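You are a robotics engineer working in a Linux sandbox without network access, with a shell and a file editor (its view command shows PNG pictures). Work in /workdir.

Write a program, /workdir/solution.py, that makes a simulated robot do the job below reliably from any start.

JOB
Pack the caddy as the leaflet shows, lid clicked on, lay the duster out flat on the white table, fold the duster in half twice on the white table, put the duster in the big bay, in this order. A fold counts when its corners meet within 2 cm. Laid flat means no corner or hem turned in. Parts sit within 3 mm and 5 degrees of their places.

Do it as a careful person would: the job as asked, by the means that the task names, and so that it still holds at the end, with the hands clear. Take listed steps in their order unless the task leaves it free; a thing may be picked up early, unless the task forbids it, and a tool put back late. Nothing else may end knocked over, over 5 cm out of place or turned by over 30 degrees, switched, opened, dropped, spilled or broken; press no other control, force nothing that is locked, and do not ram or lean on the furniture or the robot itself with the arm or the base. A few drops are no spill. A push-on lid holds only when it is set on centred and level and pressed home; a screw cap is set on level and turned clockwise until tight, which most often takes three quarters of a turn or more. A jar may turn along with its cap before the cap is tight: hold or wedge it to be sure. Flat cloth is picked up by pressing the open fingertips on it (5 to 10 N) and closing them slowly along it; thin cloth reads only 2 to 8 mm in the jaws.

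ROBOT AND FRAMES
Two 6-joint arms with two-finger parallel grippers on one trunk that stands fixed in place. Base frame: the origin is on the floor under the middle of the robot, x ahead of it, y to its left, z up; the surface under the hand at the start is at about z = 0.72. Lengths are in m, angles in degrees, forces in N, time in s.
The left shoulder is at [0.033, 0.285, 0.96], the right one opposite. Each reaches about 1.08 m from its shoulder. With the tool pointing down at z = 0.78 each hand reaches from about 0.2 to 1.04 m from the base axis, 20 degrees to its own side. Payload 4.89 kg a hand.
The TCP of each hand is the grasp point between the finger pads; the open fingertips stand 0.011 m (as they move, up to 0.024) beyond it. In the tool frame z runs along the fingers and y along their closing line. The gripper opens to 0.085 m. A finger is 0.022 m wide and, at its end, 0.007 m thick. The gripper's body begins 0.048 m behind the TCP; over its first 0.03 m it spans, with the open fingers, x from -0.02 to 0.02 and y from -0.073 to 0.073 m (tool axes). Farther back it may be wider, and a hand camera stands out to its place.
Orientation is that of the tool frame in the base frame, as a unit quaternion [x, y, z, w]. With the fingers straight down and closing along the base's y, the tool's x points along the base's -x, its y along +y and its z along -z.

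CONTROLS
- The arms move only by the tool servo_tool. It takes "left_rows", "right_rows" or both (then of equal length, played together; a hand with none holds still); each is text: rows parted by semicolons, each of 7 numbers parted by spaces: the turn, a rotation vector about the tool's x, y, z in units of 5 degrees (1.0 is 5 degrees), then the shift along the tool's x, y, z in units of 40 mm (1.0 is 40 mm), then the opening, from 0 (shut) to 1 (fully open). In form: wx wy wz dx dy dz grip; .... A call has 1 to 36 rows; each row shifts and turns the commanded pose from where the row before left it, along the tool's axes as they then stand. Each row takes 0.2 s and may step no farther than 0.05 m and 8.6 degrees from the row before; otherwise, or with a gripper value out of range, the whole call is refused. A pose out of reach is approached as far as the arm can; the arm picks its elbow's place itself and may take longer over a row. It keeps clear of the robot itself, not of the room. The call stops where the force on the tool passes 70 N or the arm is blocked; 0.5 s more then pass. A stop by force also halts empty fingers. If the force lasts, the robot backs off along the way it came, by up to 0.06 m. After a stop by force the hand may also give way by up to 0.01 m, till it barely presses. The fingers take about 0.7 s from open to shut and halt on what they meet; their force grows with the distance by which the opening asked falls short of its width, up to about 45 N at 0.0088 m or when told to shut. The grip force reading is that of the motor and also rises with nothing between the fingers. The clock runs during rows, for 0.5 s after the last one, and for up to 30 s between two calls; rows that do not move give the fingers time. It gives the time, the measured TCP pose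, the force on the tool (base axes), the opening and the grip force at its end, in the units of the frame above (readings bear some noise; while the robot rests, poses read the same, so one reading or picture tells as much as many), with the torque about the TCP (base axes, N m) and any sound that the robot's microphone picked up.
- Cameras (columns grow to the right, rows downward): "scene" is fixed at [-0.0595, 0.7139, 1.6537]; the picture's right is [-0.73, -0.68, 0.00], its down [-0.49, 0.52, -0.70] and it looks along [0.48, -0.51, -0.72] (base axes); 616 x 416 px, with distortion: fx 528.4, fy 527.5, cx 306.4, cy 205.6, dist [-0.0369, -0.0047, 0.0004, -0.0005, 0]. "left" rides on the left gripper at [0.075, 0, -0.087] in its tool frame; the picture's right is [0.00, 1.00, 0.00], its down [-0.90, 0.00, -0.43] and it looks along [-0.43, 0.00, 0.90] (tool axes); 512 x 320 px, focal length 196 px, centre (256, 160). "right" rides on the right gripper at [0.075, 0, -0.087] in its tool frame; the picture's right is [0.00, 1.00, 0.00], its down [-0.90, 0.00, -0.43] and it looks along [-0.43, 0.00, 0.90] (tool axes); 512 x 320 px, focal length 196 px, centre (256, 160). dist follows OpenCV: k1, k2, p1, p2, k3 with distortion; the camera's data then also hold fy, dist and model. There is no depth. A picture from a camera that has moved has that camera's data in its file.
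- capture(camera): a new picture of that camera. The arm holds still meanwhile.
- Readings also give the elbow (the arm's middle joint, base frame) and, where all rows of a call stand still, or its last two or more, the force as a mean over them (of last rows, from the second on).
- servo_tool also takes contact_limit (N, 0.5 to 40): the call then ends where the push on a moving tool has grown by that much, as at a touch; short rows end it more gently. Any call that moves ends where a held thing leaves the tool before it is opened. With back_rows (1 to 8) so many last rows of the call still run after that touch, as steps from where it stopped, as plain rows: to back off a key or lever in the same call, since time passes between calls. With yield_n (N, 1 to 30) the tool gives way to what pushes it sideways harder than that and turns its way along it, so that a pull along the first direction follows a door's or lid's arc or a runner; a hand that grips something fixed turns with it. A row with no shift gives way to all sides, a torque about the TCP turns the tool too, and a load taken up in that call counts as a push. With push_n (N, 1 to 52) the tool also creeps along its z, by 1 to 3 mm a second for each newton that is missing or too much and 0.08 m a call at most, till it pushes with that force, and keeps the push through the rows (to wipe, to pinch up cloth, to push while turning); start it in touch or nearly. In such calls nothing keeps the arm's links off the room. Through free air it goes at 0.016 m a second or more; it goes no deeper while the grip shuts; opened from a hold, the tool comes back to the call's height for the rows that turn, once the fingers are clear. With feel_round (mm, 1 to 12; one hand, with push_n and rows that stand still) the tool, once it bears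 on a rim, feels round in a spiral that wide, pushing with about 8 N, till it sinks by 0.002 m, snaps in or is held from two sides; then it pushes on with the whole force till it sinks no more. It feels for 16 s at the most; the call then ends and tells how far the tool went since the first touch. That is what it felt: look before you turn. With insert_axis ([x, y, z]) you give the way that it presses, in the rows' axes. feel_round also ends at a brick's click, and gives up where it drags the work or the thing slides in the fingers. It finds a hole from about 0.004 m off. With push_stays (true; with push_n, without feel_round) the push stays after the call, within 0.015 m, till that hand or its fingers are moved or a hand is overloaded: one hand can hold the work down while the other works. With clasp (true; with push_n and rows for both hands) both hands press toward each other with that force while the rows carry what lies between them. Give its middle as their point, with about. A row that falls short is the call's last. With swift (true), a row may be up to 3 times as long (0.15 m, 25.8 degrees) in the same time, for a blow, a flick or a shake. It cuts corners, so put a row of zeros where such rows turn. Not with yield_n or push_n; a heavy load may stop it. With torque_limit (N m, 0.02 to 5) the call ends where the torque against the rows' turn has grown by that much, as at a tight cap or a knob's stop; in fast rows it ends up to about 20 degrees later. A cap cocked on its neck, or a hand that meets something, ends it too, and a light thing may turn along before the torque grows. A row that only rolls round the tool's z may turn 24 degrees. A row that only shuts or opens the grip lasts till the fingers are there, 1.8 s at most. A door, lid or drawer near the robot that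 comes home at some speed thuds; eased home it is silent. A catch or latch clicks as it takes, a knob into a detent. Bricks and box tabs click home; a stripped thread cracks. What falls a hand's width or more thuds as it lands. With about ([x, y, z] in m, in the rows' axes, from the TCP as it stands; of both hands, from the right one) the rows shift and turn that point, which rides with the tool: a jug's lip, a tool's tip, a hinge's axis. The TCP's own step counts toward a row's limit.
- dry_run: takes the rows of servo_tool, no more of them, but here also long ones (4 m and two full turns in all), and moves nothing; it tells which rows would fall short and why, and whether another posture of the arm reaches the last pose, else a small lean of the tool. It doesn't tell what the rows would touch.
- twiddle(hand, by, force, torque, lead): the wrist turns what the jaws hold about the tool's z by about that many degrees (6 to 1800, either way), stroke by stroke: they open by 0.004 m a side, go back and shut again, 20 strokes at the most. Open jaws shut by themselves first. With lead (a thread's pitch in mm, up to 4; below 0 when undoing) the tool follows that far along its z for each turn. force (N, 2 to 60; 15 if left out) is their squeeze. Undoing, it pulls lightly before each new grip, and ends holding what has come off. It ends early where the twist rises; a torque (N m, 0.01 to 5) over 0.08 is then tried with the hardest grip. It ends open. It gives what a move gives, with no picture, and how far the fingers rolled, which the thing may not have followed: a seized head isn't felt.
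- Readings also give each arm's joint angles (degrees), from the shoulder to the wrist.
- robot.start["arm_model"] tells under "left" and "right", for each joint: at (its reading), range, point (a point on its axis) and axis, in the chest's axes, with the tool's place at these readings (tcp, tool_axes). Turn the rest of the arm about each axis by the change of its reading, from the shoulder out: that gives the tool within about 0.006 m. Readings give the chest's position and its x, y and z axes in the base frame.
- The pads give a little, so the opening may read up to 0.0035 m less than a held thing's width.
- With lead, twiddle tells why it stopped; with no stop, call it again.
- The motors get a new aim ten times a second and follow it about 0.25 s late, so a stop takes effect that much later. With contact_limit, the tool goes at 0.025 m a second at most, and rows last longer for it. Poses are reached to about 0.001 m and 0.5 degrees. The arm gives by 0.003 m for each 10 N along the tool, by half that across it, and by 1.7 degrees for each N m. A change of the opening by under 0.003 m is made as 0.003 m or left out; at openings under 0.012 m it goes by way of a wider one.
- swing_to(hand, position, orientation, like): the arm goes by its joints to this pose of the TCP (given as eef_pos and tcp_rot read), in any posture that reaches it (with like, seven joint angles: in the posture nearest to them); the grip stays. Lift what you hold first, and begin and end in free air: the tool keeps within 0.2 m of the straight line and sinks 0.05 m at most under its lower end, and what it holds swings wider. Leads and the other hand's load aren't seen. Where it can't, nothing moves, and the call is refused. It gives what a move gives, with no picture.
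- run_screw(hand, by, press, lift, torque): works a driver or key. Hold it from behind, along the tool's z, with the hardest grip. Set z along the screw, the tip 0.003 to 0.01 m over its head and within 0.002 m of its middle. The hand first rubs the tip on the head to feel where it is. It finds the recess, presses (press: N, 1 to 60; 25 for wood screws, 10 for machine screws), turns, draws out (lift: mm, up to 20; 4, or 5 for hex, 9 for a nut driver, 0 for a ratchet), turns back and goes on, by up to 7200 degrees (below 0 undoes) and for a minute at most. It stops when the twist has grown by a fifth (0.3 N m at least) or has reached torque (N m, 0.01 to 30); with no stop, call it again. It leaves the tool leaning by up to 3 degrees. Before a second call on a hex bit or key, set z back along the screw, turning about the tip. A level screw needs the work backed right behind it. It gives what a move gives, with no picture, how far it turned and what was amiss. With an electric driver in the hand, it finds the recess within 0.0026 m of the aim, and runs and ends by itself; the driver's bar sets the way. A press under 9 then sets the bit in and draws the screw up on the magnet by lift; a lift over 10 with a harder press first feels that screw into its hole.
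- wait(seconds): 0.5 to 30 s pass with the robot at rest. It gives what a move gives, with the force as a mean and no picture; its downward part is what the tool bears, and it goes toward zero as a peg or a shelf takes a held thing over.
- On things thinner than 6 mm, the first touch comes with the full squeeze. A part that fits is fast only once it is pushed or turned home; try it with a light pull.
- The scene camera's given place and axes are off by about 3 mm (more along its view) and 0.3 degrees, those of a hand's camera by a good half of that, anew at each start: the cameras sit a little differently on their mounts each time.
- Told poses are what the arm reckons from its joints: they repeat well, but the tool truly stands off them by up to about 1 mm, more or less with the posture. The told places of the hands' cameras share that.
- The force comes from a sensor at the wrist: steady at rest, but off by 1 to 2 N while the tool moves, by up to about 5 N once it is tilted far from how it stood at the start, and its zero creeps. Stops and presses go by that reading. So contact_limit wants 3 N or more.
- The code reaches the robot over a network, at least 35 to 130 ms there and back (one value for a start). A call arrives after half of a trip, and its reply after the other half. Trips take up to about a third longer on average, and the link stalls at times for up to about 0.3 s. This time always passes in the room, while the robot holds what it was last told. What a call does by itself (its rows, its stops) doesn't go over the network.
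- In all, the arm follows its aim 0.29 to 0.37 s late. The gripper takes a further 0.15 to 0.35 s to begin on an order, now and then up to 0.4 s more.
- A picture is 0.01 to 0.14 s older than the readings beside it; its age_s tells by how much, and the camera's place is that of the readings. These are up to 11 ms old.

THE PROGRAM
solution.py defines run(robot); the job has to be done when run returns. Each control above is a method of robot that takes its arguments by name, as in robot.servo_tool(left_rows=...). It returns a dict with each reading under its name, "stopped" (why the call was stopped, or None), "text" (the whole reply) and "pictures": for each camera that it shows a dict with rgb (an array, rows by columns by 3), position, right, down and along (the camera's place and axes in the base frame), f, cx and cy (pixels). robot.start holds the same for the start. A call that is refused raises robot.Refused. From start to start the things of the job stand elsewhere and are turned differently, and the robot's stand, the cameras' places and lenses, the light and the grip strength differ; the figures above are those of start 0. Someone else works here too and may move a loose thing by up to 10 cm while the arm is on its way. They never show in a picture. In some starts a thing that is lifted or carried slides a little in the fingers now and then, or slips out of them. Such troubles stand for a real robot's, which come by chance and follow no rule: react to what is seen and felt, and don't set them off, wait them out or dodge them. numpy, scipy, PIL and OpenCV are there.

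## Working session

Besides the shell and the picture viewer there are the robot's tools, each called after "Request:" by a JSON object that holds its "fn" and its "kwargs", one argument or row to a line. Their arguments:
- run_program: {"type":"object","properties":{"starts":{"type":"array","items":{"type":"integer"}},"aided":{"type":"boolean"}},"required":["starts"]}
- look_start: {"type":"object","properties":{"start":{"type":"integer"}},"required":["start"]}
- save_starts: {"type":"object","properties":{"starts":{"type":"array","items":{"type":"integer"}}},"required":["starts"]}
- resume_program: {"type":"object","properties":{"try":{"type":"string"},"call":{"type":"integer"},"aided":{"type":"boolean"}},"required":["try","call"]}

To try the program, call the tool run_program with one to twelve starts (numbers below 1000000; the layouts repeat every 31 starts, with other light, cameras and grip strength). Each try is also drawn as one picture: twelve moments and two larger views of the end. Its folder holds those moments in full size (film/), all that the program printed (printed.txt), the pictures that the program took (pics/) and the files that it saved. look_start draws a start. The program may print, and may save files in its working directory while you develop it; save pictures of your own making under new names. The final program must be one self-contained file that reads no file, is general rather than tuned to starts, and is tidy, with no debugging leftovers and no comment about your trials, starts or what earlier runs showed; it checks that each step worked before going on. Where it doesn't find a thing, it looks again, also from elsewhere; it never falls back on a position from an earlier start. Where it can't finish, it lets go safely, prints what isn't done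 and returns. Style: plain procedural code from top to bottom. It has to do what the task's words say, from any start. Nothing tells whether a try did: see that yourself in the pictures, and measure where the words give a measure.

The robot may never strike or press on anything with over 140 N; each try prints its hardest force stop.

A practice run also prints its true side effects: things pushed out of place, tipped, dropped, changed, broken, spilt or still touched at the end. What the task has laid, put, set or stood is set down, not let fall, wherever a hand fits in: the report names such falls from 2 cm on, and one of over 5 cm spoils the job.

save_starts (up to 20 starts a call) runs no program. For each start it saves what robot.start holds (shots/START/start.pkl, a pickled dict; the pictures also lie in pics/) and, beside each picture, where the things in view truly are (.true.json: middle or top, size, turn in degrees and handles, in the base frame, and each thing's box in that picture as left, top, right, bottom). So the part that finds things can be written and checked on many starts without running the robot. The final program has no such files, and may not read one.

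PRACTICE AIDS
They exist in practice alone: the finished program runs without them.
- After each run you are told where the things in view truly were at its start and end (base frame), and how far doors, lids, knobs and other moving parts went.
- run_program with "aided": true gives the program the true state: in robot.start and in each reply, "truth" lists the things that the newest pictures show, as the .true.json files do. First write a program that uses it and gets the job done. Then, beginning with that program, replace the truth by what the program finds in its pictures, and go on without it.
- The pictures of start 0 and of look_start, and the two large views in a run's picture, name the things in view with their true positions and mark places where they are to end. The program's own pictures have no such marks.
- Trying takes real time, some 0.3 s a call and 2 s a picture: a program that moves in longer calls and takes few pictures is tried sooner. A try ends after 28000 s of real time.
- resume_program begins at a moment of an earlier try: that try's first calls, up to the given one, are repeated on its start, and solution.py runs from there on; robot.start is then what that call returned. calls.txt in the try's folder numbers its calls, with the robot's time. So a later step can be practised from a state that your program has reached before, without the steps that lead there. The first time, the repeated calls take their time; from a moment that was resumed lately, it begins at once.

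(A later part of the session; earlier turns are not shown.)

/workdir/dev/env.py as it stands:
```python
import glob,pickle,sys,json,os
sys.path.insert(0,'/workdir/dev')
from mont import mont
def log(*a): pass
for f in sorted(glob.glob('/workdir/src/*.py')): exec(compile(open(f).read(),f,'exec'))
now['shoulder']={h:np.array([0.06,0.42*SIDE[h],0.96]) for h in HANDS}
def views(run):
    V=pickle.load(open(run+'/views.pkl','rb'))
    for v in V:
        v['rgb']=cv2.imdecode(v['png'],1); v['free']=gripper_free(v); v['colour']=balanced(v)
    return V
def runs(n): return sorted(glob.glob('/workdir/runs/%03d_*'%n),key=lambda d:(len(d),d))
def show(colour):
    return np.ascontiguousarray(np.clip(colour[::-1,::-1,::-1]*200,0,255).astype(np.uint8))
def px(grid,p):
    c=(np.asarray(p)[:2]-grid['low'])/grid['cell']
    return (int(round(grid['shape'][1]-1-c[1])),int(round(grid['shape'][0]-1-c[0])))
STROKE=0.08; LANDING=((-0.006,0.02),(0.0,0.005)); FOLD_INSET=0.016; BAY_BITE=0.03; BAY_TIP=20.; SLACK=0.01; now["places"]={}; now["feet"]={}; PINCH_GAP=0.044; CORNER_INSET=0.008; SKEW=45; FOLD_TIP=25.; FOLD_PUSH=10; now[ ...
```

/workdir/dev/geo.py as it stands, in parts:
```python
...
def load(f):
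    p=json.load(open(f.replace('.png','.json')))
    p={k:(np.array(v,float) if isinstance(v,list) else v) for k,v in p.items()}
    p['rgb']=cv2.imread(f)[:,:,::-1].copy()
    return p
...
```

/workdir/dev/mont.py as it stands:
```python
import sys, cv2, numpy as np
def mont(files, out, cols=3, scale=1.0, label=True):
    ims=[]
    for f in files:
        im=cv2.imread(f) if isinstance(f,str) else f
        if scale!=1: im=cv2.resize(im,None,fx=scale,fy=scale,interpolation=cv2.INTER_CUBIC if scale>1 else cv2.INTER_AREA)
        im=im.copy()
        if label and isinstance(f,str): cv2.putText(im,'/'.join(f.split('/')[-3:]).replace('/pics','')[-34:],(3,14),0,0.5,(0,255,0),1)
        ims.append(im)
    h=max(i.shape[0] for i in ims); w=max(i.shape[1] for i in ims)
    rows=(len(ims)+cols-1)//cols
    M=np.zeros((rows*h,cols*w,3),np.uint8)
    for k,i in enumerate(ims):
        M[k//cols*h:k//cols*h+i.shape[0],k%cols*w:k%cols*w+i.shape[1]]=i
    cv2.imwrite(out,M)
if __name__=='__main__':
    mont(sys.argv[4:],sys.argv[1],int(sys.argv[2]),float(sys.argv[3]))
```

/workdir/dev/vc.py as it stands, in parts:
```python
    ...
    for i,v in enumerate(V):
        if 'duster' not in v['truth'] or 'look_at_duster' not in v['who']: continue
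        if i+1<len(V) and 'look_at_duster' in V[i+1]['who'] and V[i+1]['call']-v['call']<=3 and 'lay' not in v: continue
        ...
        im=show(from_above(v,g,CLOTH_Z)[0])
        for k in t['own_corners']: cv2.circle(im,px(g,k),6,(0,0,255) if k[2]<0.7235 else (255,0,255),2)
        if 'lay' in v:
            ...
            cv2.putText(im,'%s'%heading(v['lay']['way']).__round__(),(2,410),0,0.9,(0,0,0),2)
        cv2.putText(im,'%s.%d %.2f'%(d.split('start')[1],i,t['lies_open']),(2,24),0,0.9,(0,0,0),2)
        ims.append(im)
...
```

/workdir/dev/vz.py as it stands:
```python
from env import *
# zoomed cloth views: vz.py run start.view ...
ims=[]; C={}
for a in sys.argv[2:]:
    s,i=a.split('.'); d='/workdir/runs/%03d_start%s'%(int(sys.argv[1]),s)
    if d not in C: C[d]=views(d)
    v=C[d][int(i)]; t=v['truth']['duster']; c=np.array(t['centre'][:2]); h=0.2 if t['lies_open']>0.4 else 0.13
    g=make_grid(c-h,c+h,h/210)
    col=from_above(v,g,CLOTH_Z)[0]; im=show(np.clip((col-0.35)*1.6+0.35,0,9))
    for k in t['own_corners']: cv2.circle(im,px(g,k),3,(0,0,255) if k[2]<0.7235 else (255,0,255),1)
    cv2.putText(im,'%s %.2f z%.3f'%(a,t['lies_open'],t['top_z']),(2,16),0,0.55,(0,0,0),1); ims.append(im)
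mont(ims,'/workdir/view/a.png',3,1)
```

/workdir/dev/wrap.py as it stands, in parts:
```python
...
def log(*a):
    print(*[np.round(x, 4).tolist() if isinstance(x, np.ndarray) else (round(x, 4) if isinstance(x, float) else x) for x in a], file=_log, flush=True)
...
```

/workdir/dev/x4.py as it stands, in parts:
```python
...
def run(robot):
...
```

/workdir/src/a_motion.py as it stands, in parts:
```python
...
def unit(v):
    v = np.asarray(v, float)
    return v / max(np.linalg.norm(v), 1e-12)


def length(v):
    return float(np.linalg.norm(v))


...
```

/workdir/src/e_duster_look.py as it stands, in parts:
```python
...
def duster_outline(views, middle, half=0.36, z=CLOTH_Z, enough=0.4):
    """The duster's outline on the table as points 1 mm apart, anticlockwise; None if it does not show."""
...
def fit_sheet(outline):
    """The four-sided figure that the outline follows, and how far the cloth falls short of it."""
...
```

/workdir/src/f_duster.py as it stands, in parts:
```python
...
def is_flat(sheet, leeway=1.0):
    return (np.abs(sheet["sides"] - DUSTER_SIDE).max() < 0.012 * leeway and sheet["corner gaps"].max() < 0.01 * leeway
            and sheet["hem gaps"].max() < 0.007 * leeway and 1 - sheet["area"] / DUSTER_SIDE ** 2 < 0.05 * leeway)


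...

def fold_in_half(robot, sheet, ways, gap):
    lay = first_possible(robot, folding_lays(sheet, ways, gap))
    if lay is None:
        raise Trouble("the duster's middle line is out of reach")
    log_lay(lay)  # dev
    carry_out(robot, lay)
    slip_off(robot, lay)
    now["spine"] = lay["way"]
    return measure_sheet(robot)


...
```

View /workdir/view/a.png

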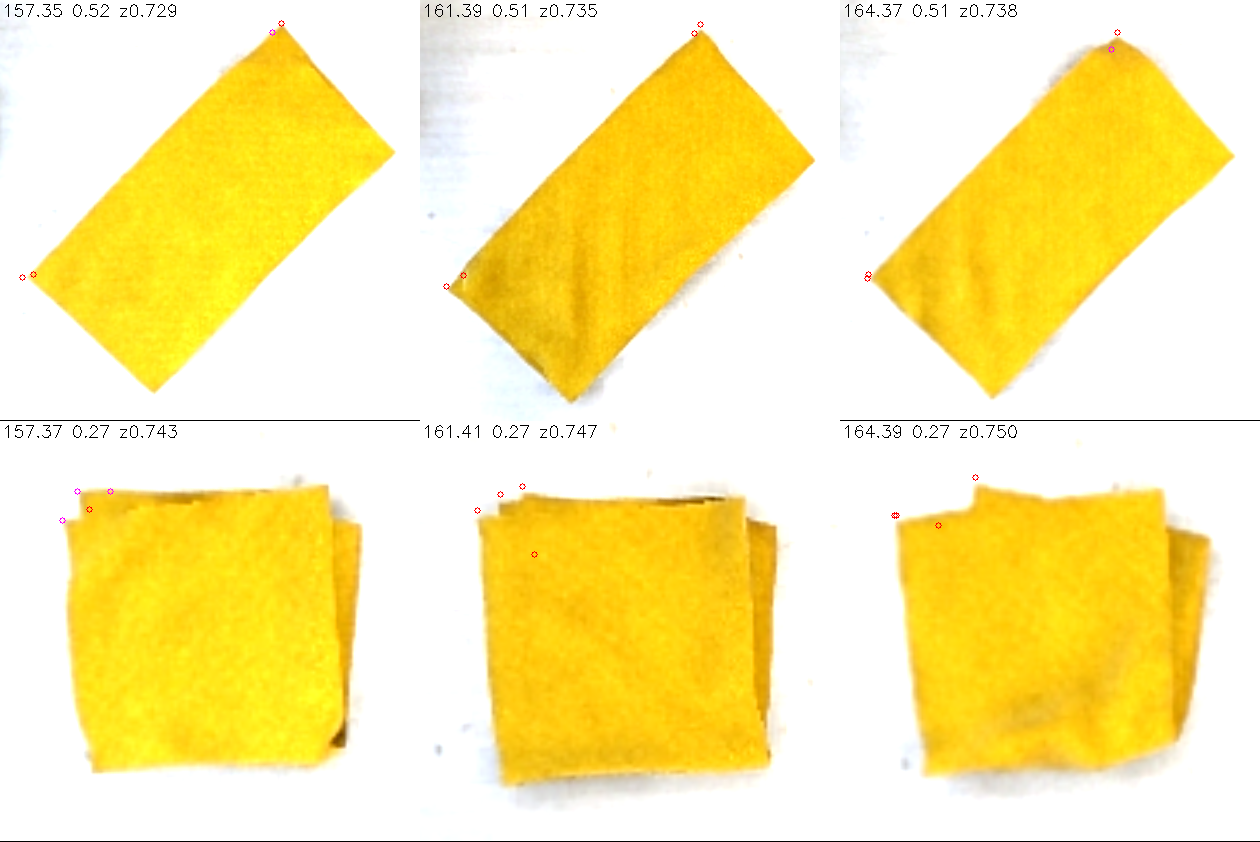

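```bash
cd /workdir && cat > dev/fk <<'E'
#!/usr/bin/env python3
# fk run start tag : corners through a fold, in the frame of the lay (across the fold line, along it, z)
import sys,re,numpy as np
r,tag=sys.argv[1],sys.argv[2]
for s in sys.argv[3:]:
    L=open('/workdir/runs/%s_start%s/log.txt'%(r,s)).read().split('\n')
    i=[k for k,l in enumerate(L) if l.startswith('MEET '+tag)][-1]
    j=max(k for k in range(i) if L[k].startswith('LAY'))
    P={}
    print(s,L[i][:60])
    for k in range(j,i):
        l=L[k]
        if not l.startswith('#') or not L[k+1].startswith('   K'): continue
        for h,v,w in re.findall(r' ([LR])\d+\[([^|]*)\|[^\]]*\] F\[[^\]]*\] w(\S+)',l): P[h]=np.array([float(x) for x in v.split()])*1000; P[h+'w']=float(w)*1000
        name=l.split()[2].split('<')[0]
        if 'L' not in P or 'R' not in P: continue
        K=np.array(eval(re.search(r'\[\[.*?\]\]',L[k+1]).group()),float)
        m=(P['L']+P['R'])/2; a=(P['L']-P['R'])[:2]; a/=np.linalg.norm(a); b=np.array([a[1],-a[0]])
        out=' '.join('(%4d %4d %3d)'%((q[:2]-m[:2])@b,(q[:2]-m[:2])@a,q[2]-720) for q in K)
        if out!=globals().get('last'): print('  %-10s w%4.1f %4.1f z%3d'%(name[:10],P['Lw'],P['Rw'],m[2]-744),out)
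        last=out
E
chmod +x dev/fk; dev/fk 018 fold1 158 161 164; dev/fk 018 fold2 157 158 161 164
```

```text
158 MEET fold1 [6, 26, 309, 312, 330, 333] 0.51 0.732
  take_grips w50.4 50.0 z 52 ( 164  155   3) ( 144 -150   1) (-159 -169   6) (-165  160   1)
  pinch      w50.4 50.0 z 29 ( 163  157   3) ( 144 -149   1) (-158 -168   6) (-166  161   1)
  pinch      w 2.0 50.0 z 27 ( 144  166   4) ( 146 -144   1) (-162 -161   6) (-144  171   1)
  pinch      w 2.0 50.0 z 28 ( 145  165   4) ( 146 -144   1) (-162 -161   6) (-144  170   1)
  pinch      w 2.0 50.4 z  3 ( 145  164   4) ( 146 -145   1) (-163 -161   6) (-144  170   1)
  pinch      w 2.0  2.0 z  2 ( 146  157   4) ( 126 -150   1) (-144 -172   5) (-151  162   2)
  pinch      w 2.0  2.0 z  2 ( 146  157   4) ( 126 -150   1) (-144 -171   5) (-151  162   2)
  carry_out  w 2.0  2.0 z174 (  14  157  28) (   2 -154  41) (  -5 -170  27) (   1  159  23)
  carry_out  w 2.0  2.0 z175 (  14  157  28) (   4 -153  42) (  -2 -170  28) (  -1  158  23)
  carry_out  w 2.0  2.0 z 17 ( 155  159   5) ( 141 -149   2) ( 154 -169   1) ( 157  162   1)
  carry_out  w 2.0  2.0 z  8 ( 157  159   6) ( 143 -149   2) ( 157 -170   1) ( 160  162   1)
  set_jaws   w20.0 20.0 z  8 ( 158  159   5) ( 142 -149   2) ( 157 -170   1) ( 161  162   1)
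  slip_off   w20.0 20.0 z 78 ( 183  158   5) ( 167 -150   2) ( 181 -171   1) ( 186  161   1)
161 MEET fold1 [10, 19, 319, 329, 337, 347] 0.51 0.735
  take_grips w50.1 50.4 z 54 (-159  174   3) ( 149  141   1) ( 166 -173   1) (-161 -159  13)
  pinch      w49.7 50.4 z 28 (-158  173   3) ( 150  140   1) ( 166 -174   1) (-161 -159  13)
  pinch      w 5.6 50.4 z 27 (-140  181   3) ( 128  149   1) ( 167 -169   1) (-164 -152  14)
  pinch      w 2.0 50.4 z 27 (-140  181   3) ( 127  148   1) ( 167 -169   1) (-164 -152  14)
  pinch      w 2.0 50.4 z  2 (-140  181   3) ( 127  149   1) ( 168 -168   1) (-163 -152  14)
  pinch      w 2.0  2.0 z  1 (-145  173   2) ( 127  149   1) ( 147 -177   1) (-142 -161  14)
  pinch      w 2.0  2.0 z  2 (-145  173   2) ( 127  149   1) ( 149 -176   1) (-142 -161  13)
  carry_out  w 2.0  2.0 z175 ( -13  166  27) (  -2  148  40) (  21 -177  30) (  -6 -164  29)
  carry_out  w 2.0  2.0 z175 ( -16  166  29) (  -5  149  41) (  21 -176  28) (  -3 -163  28)
  carry_out  w 2.0  2.0 z 16 ( 153  172   1) ( 148  153   2) ( 158 -174   2) ( 156 -164   1)
  carry_out  w 2.0  2.0 z  8 ( 155  172   1) ( 151  154   2) ( 159 -175   2) ( 158 -164   1)
  set_jaws   w20.0 20.0 z  8 ( 155  172   1) ( 151  154   2) ( 160 -174   2) ( 158 -164   1)
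  slip_off   w20.0 20.0 z 78 ( 181  172   1) ( 177  153   2) ( 185 -174   2) ( 184 -164   1)
164 MEET fold1 [5, 18, 315, 318, 331, 334] 0.51 0.738
  take_grips w49.9 49.9 z 55 (-165  161  11) ( 163  163   1) ( 162 -167   1) (-167 -149  14)
  pinch      w49.9 49.9 z 29 (-161  163  11) ( 167  161   1) ( 162 -169   1) (-167 -147  14)
  pinch      w 6.0 49.9 z 28 (-142  175  10) ( 149  169   1) ( 163 -164   1) (-167 -144  14)
  pinch      w 1.9 49.9 z 29 (-144  174  10) ( 149  168   1) ( 164 -164   1) (-167 -144  15)
  pinch      w 1.9 49.9 z  3 (-144  172  10) ( 149  166   1) ( 164 -166   1) (-168 -145  15)
  pinch      w 1.9  2.4 z  2 (-149  165  10) ( 149  162   1) ( 146 -172   1) (-146 -154  14)
  pinch      w 1.9  2.4 z  2 (-149  164  10) ( 149  162   1) ( 147 -172   1) (-146 -154  13)
  carry_out  w 1.9  2.4 z175 ( -13  162  27) (   8  161  25) (   0 -171  27) ( -21 -149  26)
  carry_out  w 1.9  2.4 z174 (  -8  161  25) (   9  160  24) (   1 -172  26) ( -15 -150  25)
  carry_out  w 1.9  2.4 z 17 ( 155  166   1) ( 158  164   2) ( 156 -167   1) ( 146 -148   1)
  carry_out  w 1.9  2.4 z  8 ( 159  165   1) ( 161  163   3) ( 156 -168   1) ( 148 -152   5)
  set_jaws   w19.9 20.4 z  8 ( 159  166   1) ( 161  162   3) ( 157 -168   1) ( 149 -151   5)
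  slip_off   w19.9 20.4 z 78 ( 184  165   1) ( 186  162   3) ( 181 -168   1) ( 173 -152   5)
157 MEET fold2 [14, 17, 19, 20, 21, 35] 0.27 0.743
  take_grips w56.3 56.0 z 55 ( 172   79   3) ( 160   79   7) (-173   74   1) (-163   69   1)
  pinch      w56.3 56.0 z 29 ( 173   78   3) ( 161   78   7) (-172   76   1) (-162   71   1)
  pinch      w 3.1 56.0 z 28 ( 146  102   3) ( 130  103   6) (-140  102   1) (-139   91   1)
  pinch      w 3.1 56.0 z 29 ( 147  103   3) ( 130  104   6) (-139  104   1) (-138   93   1)
  pinch      w 3.1 56.0 z  4 ( 147  103   3) ( 130  104   6) (-139  105   1) (-138   94   1)
  pinch      w 3.1  3.6 z  3 ( 149   82   3) ( 132   85   7) (-140   84   1) (-139   74   1)
  pinch      w 3.1  2.8 z  4 ( 149   82   3) ( 132   86   6) (-140   84   1) (-140   74   1)
  carry_out  w 3.1  2.8 z174 (  11   79  23) (  12   91  42) (  -3   73  25) (   0   64  21)
  carry_out  w 3.1  2.8 z173 (  10   78  21) (  11   90  41) (  -2   71  24) (  -1   63  20)
  carry_out  w 3.1  2.8 z 18 ( 157   84   2) ( 141   92   5) ( 143   76   1) ( 154   62   2)
  carry_out  w 3.1  3.1 z 10 ( 162   81   4) ( 143   90   5) ( 151   74   1) ( 162   60   4)
  set_jaws   w19.9 19.9 z  9 ( 162   82   3) ( 144   91   5) ( 151   74   1) ( 162   61   4)
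  slip_off   w19.9 19.9 z 80 ( 187   81   4) ( 169   91   5) ( 176   73   1) ( 187   60   4)
158 MEET fold2 [28, 69, 82, 110, 151, 175] 0.32 0.75
  take_grips w40.0 39.6 z 57 (-162   70   5) ( 145   61   2) ( 166   75   1) (-166   74   1)
  pinch      w40.0 39.6 z 32 (-162   71   5) ( 145   61   2) ( 166   75   1) (-166   75   1)
  pinch      w 2.0 39.6 z 30 (-141   85   3) ( 128   73   2) ( 154   87   1) (-158   81   1)
  pinch      w 2.0 39.6 z 30 (-139   87   3) ( 129   72   2) ( 155   86   1) (-156   82   1)
  pinch      w 2.0 39.6 z  5 (-139   87   3) ( 129   71   2) ( 155   85   1) (-156   83   1)
  pinch      w 2.0  5.2 z  3 (-145   66   3) ( 128   56   2) ( 155   67   1) (-161   60   1)
  pinch      w 2.0  2.0 z  3 (-145   68   2) ( 127   56   2) ( 156   67   1) (-161   60   1)
  carry_out  w 2.0  1.6 z181 (   0   65  35) (   2   55  49) ( -37   -6   1) ( -63 -104   1)
  carry_out  w 2.0  1.6 z182 (   0   63  35) (   3   53  49) ( -37   -6   1) ( -61 -105   1)
  carry_out  w 2.0  1.6 z 18 ( 143   69   8) ( 133   44   2) ( 173   -4   1) ( 134 -109   1)
  carry_out  w 2.0  2.0 z 10 ( 150   68   7) ( 137   44   2) ( 184   -5   1) ( 141 -106   1)
  set_jaws   w20.0 20.0 z 10 ( 150   68   7) ( 137   44   2) ( 184   -5   1) ( 140 -106   1)
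  slip_off   w20.0 20.0 z 80 ( 174   69   7) ( 161   45   2) ( 209   -4   1) ( 165 -105   1)
161 MEET fold2 [15, 17, 32, 43, 43, 44] 0.27 0.747
  take_grips w56.4 56.4 z 56 (-174   70   1) (-156   66   2) ( 172   84   2) ( 162   82   1)
  pinch      w56.4 56.4 z 29 (-173   71   1) (-154   67   2) ( 173   81   2) ( 163   80   1)
  pinch      w 8.5 56.4 z 29 (-148   90   1) (-127   83   2) ( 142  105   3) ( 138   99   1)
  pinch      w 7.5 56.4 z 29 (-147   91   1) (-126   83   2) ( 139  106   3) ( 139   98   1)
  smooth     w56.4 56.4 z 26 (-166   79   1) (-146   74   2) ( 162   95   3) ( 160   89   1)
  take_grips w64.4 56.4 z 32 (-165   80   1) (-146   75   2) ( 162   95   3) ( 160   88   1)
  pinch      w64.4 56.4 z 29 (-165   79   1) (-146   73   2) ( 163   93   3) ( 161   87   1)
  pinch      w 4.0 56.4 z 29 (-138   99   1) (-118   90   2) ( 126  117   3) ( 128  109   1)
  pinch      w 3.2 56.4 z 29 (-137  100   1) (-118   91   2) ( 121  119   3) ( 124  112   1)
  pinch      w 3.2 56.4 z  4 (-137  102   1) (-118   93   2) ( 121  119   3) ( 124  112   1)
  pinch      w 3.2  3.2 z  3 (-144   73   1) (-123   67   2) ( 131   94   3) ( 131   90   1)
  pinch      w 3.2  2.9 z  3 (-144   72   1) (-123   67   2) ( 131   94   3) ( 131   90   1)
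  carry_out  w 3.2  2.9 z173 (   4   57  22) (  -2   54  48) (  14   86  38) (  -5   74  31)
  carry_out  w 3.2  2.9 z173 (   9   58  22) (   1   54  48) (  18   86  38) (   0   74  30)
  carry_out  w 3.2  2.9 z 19 ( 152   64   2) ( 105   59   2) ( 140   93   2) ( 149   79   1)
  carry_out  w 3.6  3.2 z 10 ( 158   65   2) ( 116   58   2) ( 144   94   2) ( 153   80   1)
  set_jaws   w19.6 20.4 z 10 ( 158   66   2) ( 116   59   2) ( 143   94   2) ( 153   80   1)
  slip_off   w19.6 20.4 z 79 ( 183   66   2) ( 141   59   2) ( 168   94   2) ( 178   80   1)
164 MEET fold2 [1, 27, 28, 38, 55, 55] 0.27 0.75
  take_grips w56.4 55.9 z 55 (-172   72   1) (-168   74   3) ( 162   77   1) ( 146   68   5)
  pinch      w56.4 55.9 z 30 (-172   72   1) (-168   74   3) ( 162   77   1) ( 145   69   5)
  pinch      w 7.9 55.9 z 29 (-145   97   1) (-141   99   3) ( 134  101   1) ( 125   88   1)
  pinch      w 2.9 55.9 z 30 (-143   99   1) (-138  100   2) ( 126  108   1) ( 117   96   1)
  pinch      w 2.9 55.9 z  4 (-143   98   1) (-138   99   2) ( 126  107   1) ( 116   94   1)
  pinch      w 2.9  2.9 z  3 (-154   66   1) (-149   67   3) ( 130   84   1) ( 121   84   1)
  pinch      w 2.9  2.4 z  4 (-155   64   1) (-148   65   3) ( 130   86   1) ( 121   85   1)
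  carry_out  w 2.9  2.4 z173 (  -6   40  14) ( -25   67  34) (   6   87  37) (  -9   89  42)
  carry_out  w 2.9  2.4 z173 (  -8   40  13) ( -27   67  34) (   5   87  37) (  -8   90  42)
  carry_out  w 2.9  2.4 z 19 ( 158   46   1) ( 128   70   1) ( 143   96   2) ( 141   96   1)
  carry_out  w 2.9  2.4 z 10 ( 167   46   1) ( 138   69   1) ( 143   96   2) ( 143   95   1)
  set_jaws   w19.9 20.4 z 10 ( 168   46   1) ( 138   69   1) ( 144   96   2) ( 144   95   1)
  slip_off   w19.6 20.4 z 79 ( 193   47   1) ( 163   70   1) ( 169   97   2) ( 169   96   1)
```

```bash
cd /workdir && cat > dev/lk <<'E'
#!/usr/bin/env python3
# lk run start.view... : each held corner relative to its hand's tips (outward, sideways, height over table) through a lay
import sys,re,pickle,numpy as np
r=sys.argv[1]
for a in sys.argv[2:]:
    s,v=a.split('.'); d='/workdir/runs/%s_start%s'%(r,s)
    L=open(d+'/log.txt').read().split('\n'); lay=pickle.load(open(d+'/views.pkl','rb'))[int(v)]['lay']
    j=[k for k,l in enumerate(L) if l.startswith('LAY %s '%v)][0]
    for h,g in lay['grips'].items():
        H=h[0].upper(); out=[]; idx=None
        for k in range(j+1,len(L)):
            l=L[k]
            if 'overhead' in l: break
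            m=re.search(r' %s\d+\[([^|]*)\|([^\]]*)\] F(\[[^\]]*\]) w(\S+)'%H,l)
            if not m or not L[k+1].startswith('   K'): continue
            p=np.array([float(x) for x in m[1].split()])*1000; yaw,lx,ly=[float(x) for x in m[2].split()]; w=float(m[4])*1000
            p[:2]+=24*np.radians([lx,ly]); K=np.array(eval(re.search(r'\[\[.*?\]\]',L[k+1]).group()),float)
            if idx is None: idx=np.argmin(np.linalg.norm(K[:,:2]-g['at']*1000-g['out']*50,axis=1))
            t=np.radians(yaw-lay['poses'][h][3]); o=np.array([[np.cos(t),-np.sin(t)],[np.sin(t),np.cos(t)]])@g['out']; q=K[idx]-p
            name=l.split()[2].split('<')[0]
            if name=='take_grips': continue
            out.append('%s(%d,%d,%d%s)'%(name[0],q[:2]@o-w/2,q[:2]@[-o[1],o[0]],q[2]+24,' F%.0f'%eval(m[3])[2] if abs(eval(m[3])[2])>2 else ''))
        print(a,H,' '.join(out))
E
chmod +x dev/lk; dev/lk 018 162.31 162.34 166.32 166.36 156.33 160.29 160.31 155.36 155.37 157.29 166.31; python3 dev/vz.py 18 160.30 160.31 162.32 162.34 166.29 166.33 156.33 164.32 157.30
```

```text
162.31 L p(13,1,-4) p(12,4,-1 F9) p(14,12,-2) c(12,11,-10) c(12,12,-10) c(12,9,-12) c(14,9,-4) s(-8,10,13) s(-9,11,-30)
162.31 R p(9,4,-4) p(9,5,-2 F8) p(9,5,-3) c(4,3,-10) c(5,3,-9) c(4,3,-9) c(8,3,-4) s(-43,6,9) s(-44,7,-30)
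162.34 L p(-16,15,-3) p(-2,21,4 F8) p(-1,22,4) c(0,23,4 F-2) c(0,23,3) c(-6,15,-18) c(-5,22,-2) s(-37,23,11) s(-37,24,-29)
162.34 R p(12,-1,-4) p(8,-3,-1 F8) p(2,-5,-3) c(0,-3,-5) c(0,-4,-4) c(2,-5,-6) c(3,-5,-4) s(-17,-4,10) s(-17,-4,-29)
166.32 L p(10,0,-3) p(9,0,-1 F10) p(2,1,-3) c(0,1,-5) c(0,1,-5) c(0,1,-5) c(0,2,-5) s(-73,-4,7) s(-73,-4,-32)
166.32 R p(15,0,-4) p(12,-2,0 F47) p(12,-7,-2) c(10,-7,-9) c(10,-7,-9) c(10,-6,-8) c(12,-7,-4) s(-42,-4,11 F7) s(-41,-3,-24)
166.36 L p(10,2,-4) p(8,1,0 F8) p(0,2,-3) c(0,1,-3) c(0,1,-3) c(0,1,-3) c(0,1,-4) s(-82,0,6) s(-82,0,-33)
166.36 R p(14,0,-4) p(11,1,0 F15) p(15,1,-3) c(9,1,-14) c(10,1,-14) c(9,1,-15) c(15,2,-3) s(-35,1,7) s(-35,1,-32)
156.33 L p(15,0,-4) p(17,0,0 F8) p(17,1,0) c(11,3,-17) c(12,3,-16) c(11,3,-16) c(18,3,-3) s(-20,2,8) s(-20,2,-31)
156.33 R p(11,7,-4) p(7,6,-1 F2) p(13,15,-2) c(4,18,-16) c(4,19,-16) c(3,18,-16) c(0,8,-4) s(-70,10,10) s(-70,10,-29)
160.29 L p(-25,-51,1) p(13,-48,13 F9) p(5,-53,7) c(11,-52,-7) c(13,-54,0) c(14,-54,2) c(9,-50,18) c(11,-48,19) s(-30,-63,15) s(-31,-63,-25)
160.29 R p(11,-11,-4) p(11,-10,-1 F8) p(11,-10,-2) c(4,-8,-12) c(4,-8,-12) c(5,-9,-12) c(6,-9,-10) c(11,-9,-4) s(-14,-12,7) s(-15,-11,-32)
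160.31 L p(-15,-13,-4) p(-2,-18,0 F9) p(-5,-19,-1) c(-6,-24,-10) c(-6,-24,-11) c(-6,-24,-10) c(-9,-20,-4) s(-53,-16,8) s(-58,-57,-32)
160.31 R p(10,-1,-1) p(6,-1,-1 F9) p(9,2,-2) c(14,6,-5) c(14,6,-4) c(13,6,-6) c(11,4,-3) s(10,3,10 F8) s(20,5,-22)
155.36 L p(12,-2,-2) p(13,0,-1 F8) p(15,0,-2) c(10,0,-13) c(11,0,-14) c(10,0,-14) c(15,0,-3) s(-38,-4,7) s(-38,-3,-32)
155.36 R p(8,-3,-5) p(50,-3,-1) p(50,-3,-6) p(8,-4,-5) p(11,3,-2 F31) p(12,5,-5) c(4,7,-15) c(5,7,-15) c(5,7,-16) c(14,5,-4) s(-36,7,5) s(-37,7,-34)
155.37 L p(14,0,-3) p(11,2,-1 F8) p(10,4,-2) c(11,6,-6) c(11,6,-6) c(6,6,-13) c(12,5,-4) s(-36,-16,12 F9) s(-33,-8,-25)
155.37 R p(9,3,-4) p(9,2,0 F9) p(9,2,-1) c(3,2,-9) c(4,3,-9) c(4,3,-9) c(8,3,-4) s(-49,3,7) s(-50,3,-32)
157.29 L p(9,-1,0) p(9,0,0 F9) p(0,0,-3) c(2,-7,-12) c(2,-7,-12) c(1,-7,-12) c(0,0,-5) s(-50,-4,8) s(-51,-4,-31)
157.29 R p(15,-2,-1) p(15,-3,0 F9) p(17,-2,-2) c(14,-4,-14) c(14,-4,-14) c(13,-4,-15) c(18,-4,-3) s(-21,-2,10) s(-21,-1,-30)
166.31 L p(-2,-15,-1) p(0,-16,0 F7) p(0,-16,0) c(4,-14,1) c(4,-13,1) c(4,-13,2) c(8,-11,6) s(-39,-15,31 F10) s(-37,-15,-4)
166.31 R p(15,-2,-3) p(10,-2,0 F7) p(46,-2,-3) p(5,-3,-4) p(6,-2,-1 F10) p(1,-3,-2) c(0,-3,-1) c(0,-3,-1) c(0,-3,-1) c(0,-3,-1) s(-53,8,7) s(-53,8,-32)
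```

View /workdir/view/a.png

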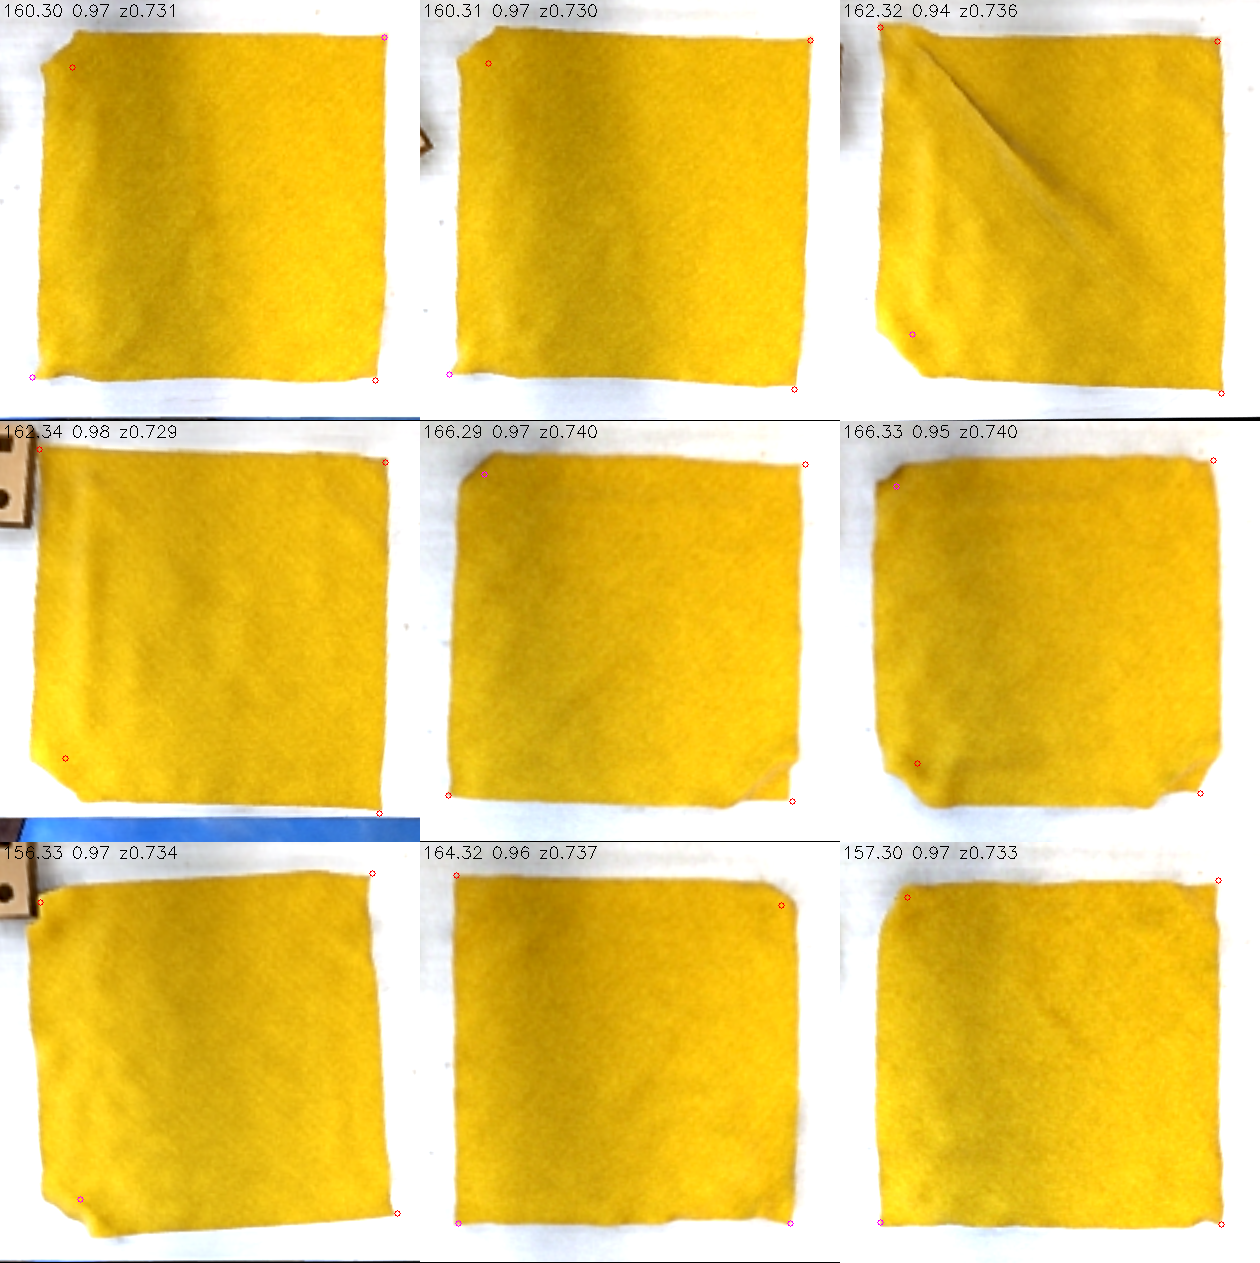

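```bash
cd /workdir && cat > dev/ch.py <<'E'
from env import *
# ch.py run... : per corner history: role, then (tip's shortfall / outline gap / height) in near-flat views
import re
for n in sys.argv[1:]:
  for d in runs(int(n)):
    if not os.path.exists(d+'/views.pkl'): continue
    V=views(d); H=[[] for _ in range(4)]
    for i,v in enumerate(V):
        if 'look_at_duster' not in v['who'] or 'duster' not in v['truth'] or 'fold_in_half' in v['who']: continue
        if i+1<len(V) and 'look_at_duster' in V[i+1]['who'] and V[i+1]['call']-v['call']<=3 and 'lay' not in v: continue
        t=v['truth']['duster']; K=np.array(t['own_corners'])
        s=fit_sheet(duster_outline([v],np.array(t['centre'][:2]))) if t['lies_open']>0.86 else None
        for k in range(4):
            txt='.'
            if s:
                j=np.argmin(np.linalg.norm(s['corners']-K[k,:2],axis=1)); sh=(s['corners'][j]-K[k,:2])@unit(s['corners'][j]-s['middle'])*1000
                txt='ok' if sh<8 and s['corner gaps'][j]<0.008 and K[k,2]<0.728 else '%d/%d/%d'%(sh,s['corner gaps'][j]*1000,K[k,2]*1000-721)
            role='_'
            if 'lay' in v:
                role='t'
                for h,g in v['lay']['grips'].items():
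                    if length(g['at']+g['out']*0.04-K[k,:2])<0.04: role=h[0].upper()
            H[k].append(txt+' '+role)
    if any(x[0]!='.' for x in H[0]):
        for k in range(4):
            if any(len(x)>4 and int(x.split('/')[0])>20 for x in H[k]): print(d.split('/')[-1].replace('_start',':'),k,' '.join(H[k]).replace('. ',''))
E
python3 dev/ch.py 16 17 18
```

```text
016:96 1 R t t t R 25/17/-1 t 23/14/0 t
017:124 1 R t t t t ok R 35/22/0 t 31/22/-1 R
017:125 2 t t t 5/9/0 R 24/12/0 t 3/8/0 R 0/2/9 t
017:126 1 t R R t R 19/16/0 t 19/16/0 t 24/18/0 t
017:131 0 t t R 25/30/0 t 7/9/5 R 39/26/0 t R ok t
017:131 1 t t L 24/15/0 t ok L ok t L 6/8/0 t
017:131 3 R R t 39/25/0 R 69/49/1 t 55/36/1 R t 43/25/0 R
017:133 1 R R t 60/38/0 t ok L 1/9/0 t 0/8/0 L 1/9/1 t
017:137 1 t t R 4/11/0 t 2/8/0 R 34/39/0 t ok R 6/12/1 t
017:140 0 R L L t 9/10/0 R 34/22/0 t 14/15/0 R 37/26/0 t
017:140 1 t R t t ok L 15/18/0 t 8/7/4 L 24/28/0 t
017:140 3 L t R t 14/14/3 t 13/16/5 R 26/26/0 t 19/20/0 R
017:149 1 t t R 23/19/0 t 12/15/0 L t L L
018:156 0 t t L t t t R t ok _ ok R 23/7/3 t
018:156 1 R t t t t t L t 11/13/0 _ 47/29/6 t 51/35/6 t
018:156 2 t t R t t L t L 31/20/0 _ 18/10/0 t 11/13/0 L
018:157 2 t t t ok L 26/20/0 _ ok t
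018:158 1 R R t 9/15/0 t 30/20/0 R 23/16/0 _ 22/16/0 t 28/21/0 _ 24/15/0 t
018:160 0 t L L t -4/0/7 _ -6/0/7 t ok _ ok L 31/20/0 _ 23/11/0 t 2/11/0 _
018:160 3 L t t t 40/21/0 _ 42/20/0 L 47/27/1 _ 45/24/1 t 45/24/1 _ 46/26/2 L 43/21/0 _
018:161 0 t t L L t t L 25/31/0 _ ok t
018:162 1 t R t 49/33/0 _ 51/29/3 t 51/30/3 _ 50/31/2 L 44/25/3 _ 41/23/2 L 64/54/13 t 46/28/0 _
018:162 2 t L t ok _ ok L ok _ ok t ok _ ok t ok L 22/20/0 _
018:164 2 t t R t R R 25/16/0 _ ok t
018:166 0 t t L ok _ 3/8/0 t 4/8/0 L 53/33/0 _ 27/20/0 t 8/11/0 L 60/34/0 t 6/11/0 L
018:166 1 t L t 29/21/19 _ 32/23/19 L 29/19/19 t 30/19/19 _ 25/17/18 L 30/18/10 t 29/18/10 L 35/26/10 t
018:166 3 t t R 4/11/0 _ 3/12/0 t 2/9/0 R 21/27/0 _ 14/22/-3 t 7/13/0 R 28/34/0 t 8/12/4 R
```

```bash
cd /workdir && ls && wc -l src/* && cat dev/x4.py
```

```text
dev
pics
runs
shots
solution.py
src
start0
view
  258 src/a_motion.py
  109 src/b_pictures.py
  357 src/c_things.py
  508 src/d_packing.py
   92 src/e_duster_look.py
  430 src/f_duster.py
 1754 total
def meet(tag):
    K = np.array(TRUTH['duster']['own_corners'])
    log('MEET', tag, sorted(round(length(K[i] - K[j]) * 1000) for i in range(4) for j in range(i)), TRUTH['duster']['lies_open'], TRUTH['duster']['top_z'])
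def run(robot):
    global PINCH_ROWS, PINCH_PUSH, PINCH_GAP, SPREAD_PUSH, STROKE, LANDING, CORNER_INSET, SKEW, SLACK, ROUNDS, FOLD_TIP, FOLD_PUSH, BAY_BITE, BAY_TIP, FOLD_INSET
    begin(robot)
    seed = int(robot.start['pictures']['scene']['rgb'].astype(int).sum()); rng = np.random.default_rng(seed)
    PINCH_ROWS = 6; PINCH_PUSH = 8; PINCH_GAP = 0.044; CORNER_INSET = 0.008; SLACK = 0.008; FOLD_TIP = 25.0; SKEW = 45; FOLD_PUSH = 10; BAY_BITE = 0.03; BAY_TIP = 10.0; ROUNDS = 11
    SPREAD_PUSH = int(rng.choice([4, 8])); STROKE = 0.078; low = int(rng.integers(2)); LANDING = ((-0.006, 0.02), (0.0, 0.005)) if not low else ((-0.03, 0.016), (0.0, 0.005))
    FOLD_INSET = 0.016; gap2 = float(rng.choice([0.04, 0.056]))
    log('PARAMS', 'push', SPREAD_PUSH, 'low', low, 'gap2', gap2)
    pack_caddy(robot)
    find_work_spot(robot)
    lay_out_flat(robot); sheet = measure_sheet(robot); meet('flat')
    sheet = fold_in_half(robot, sheet, (225, 45, 240, 60, 180, 0), 0.05); meet('fold1')
    sheet = fold_in_half(robot, sheet, (180, 150, 210, 0), gap2); meet('fold2')
    put_in_bay(robot, sheet); meet('bay')
```

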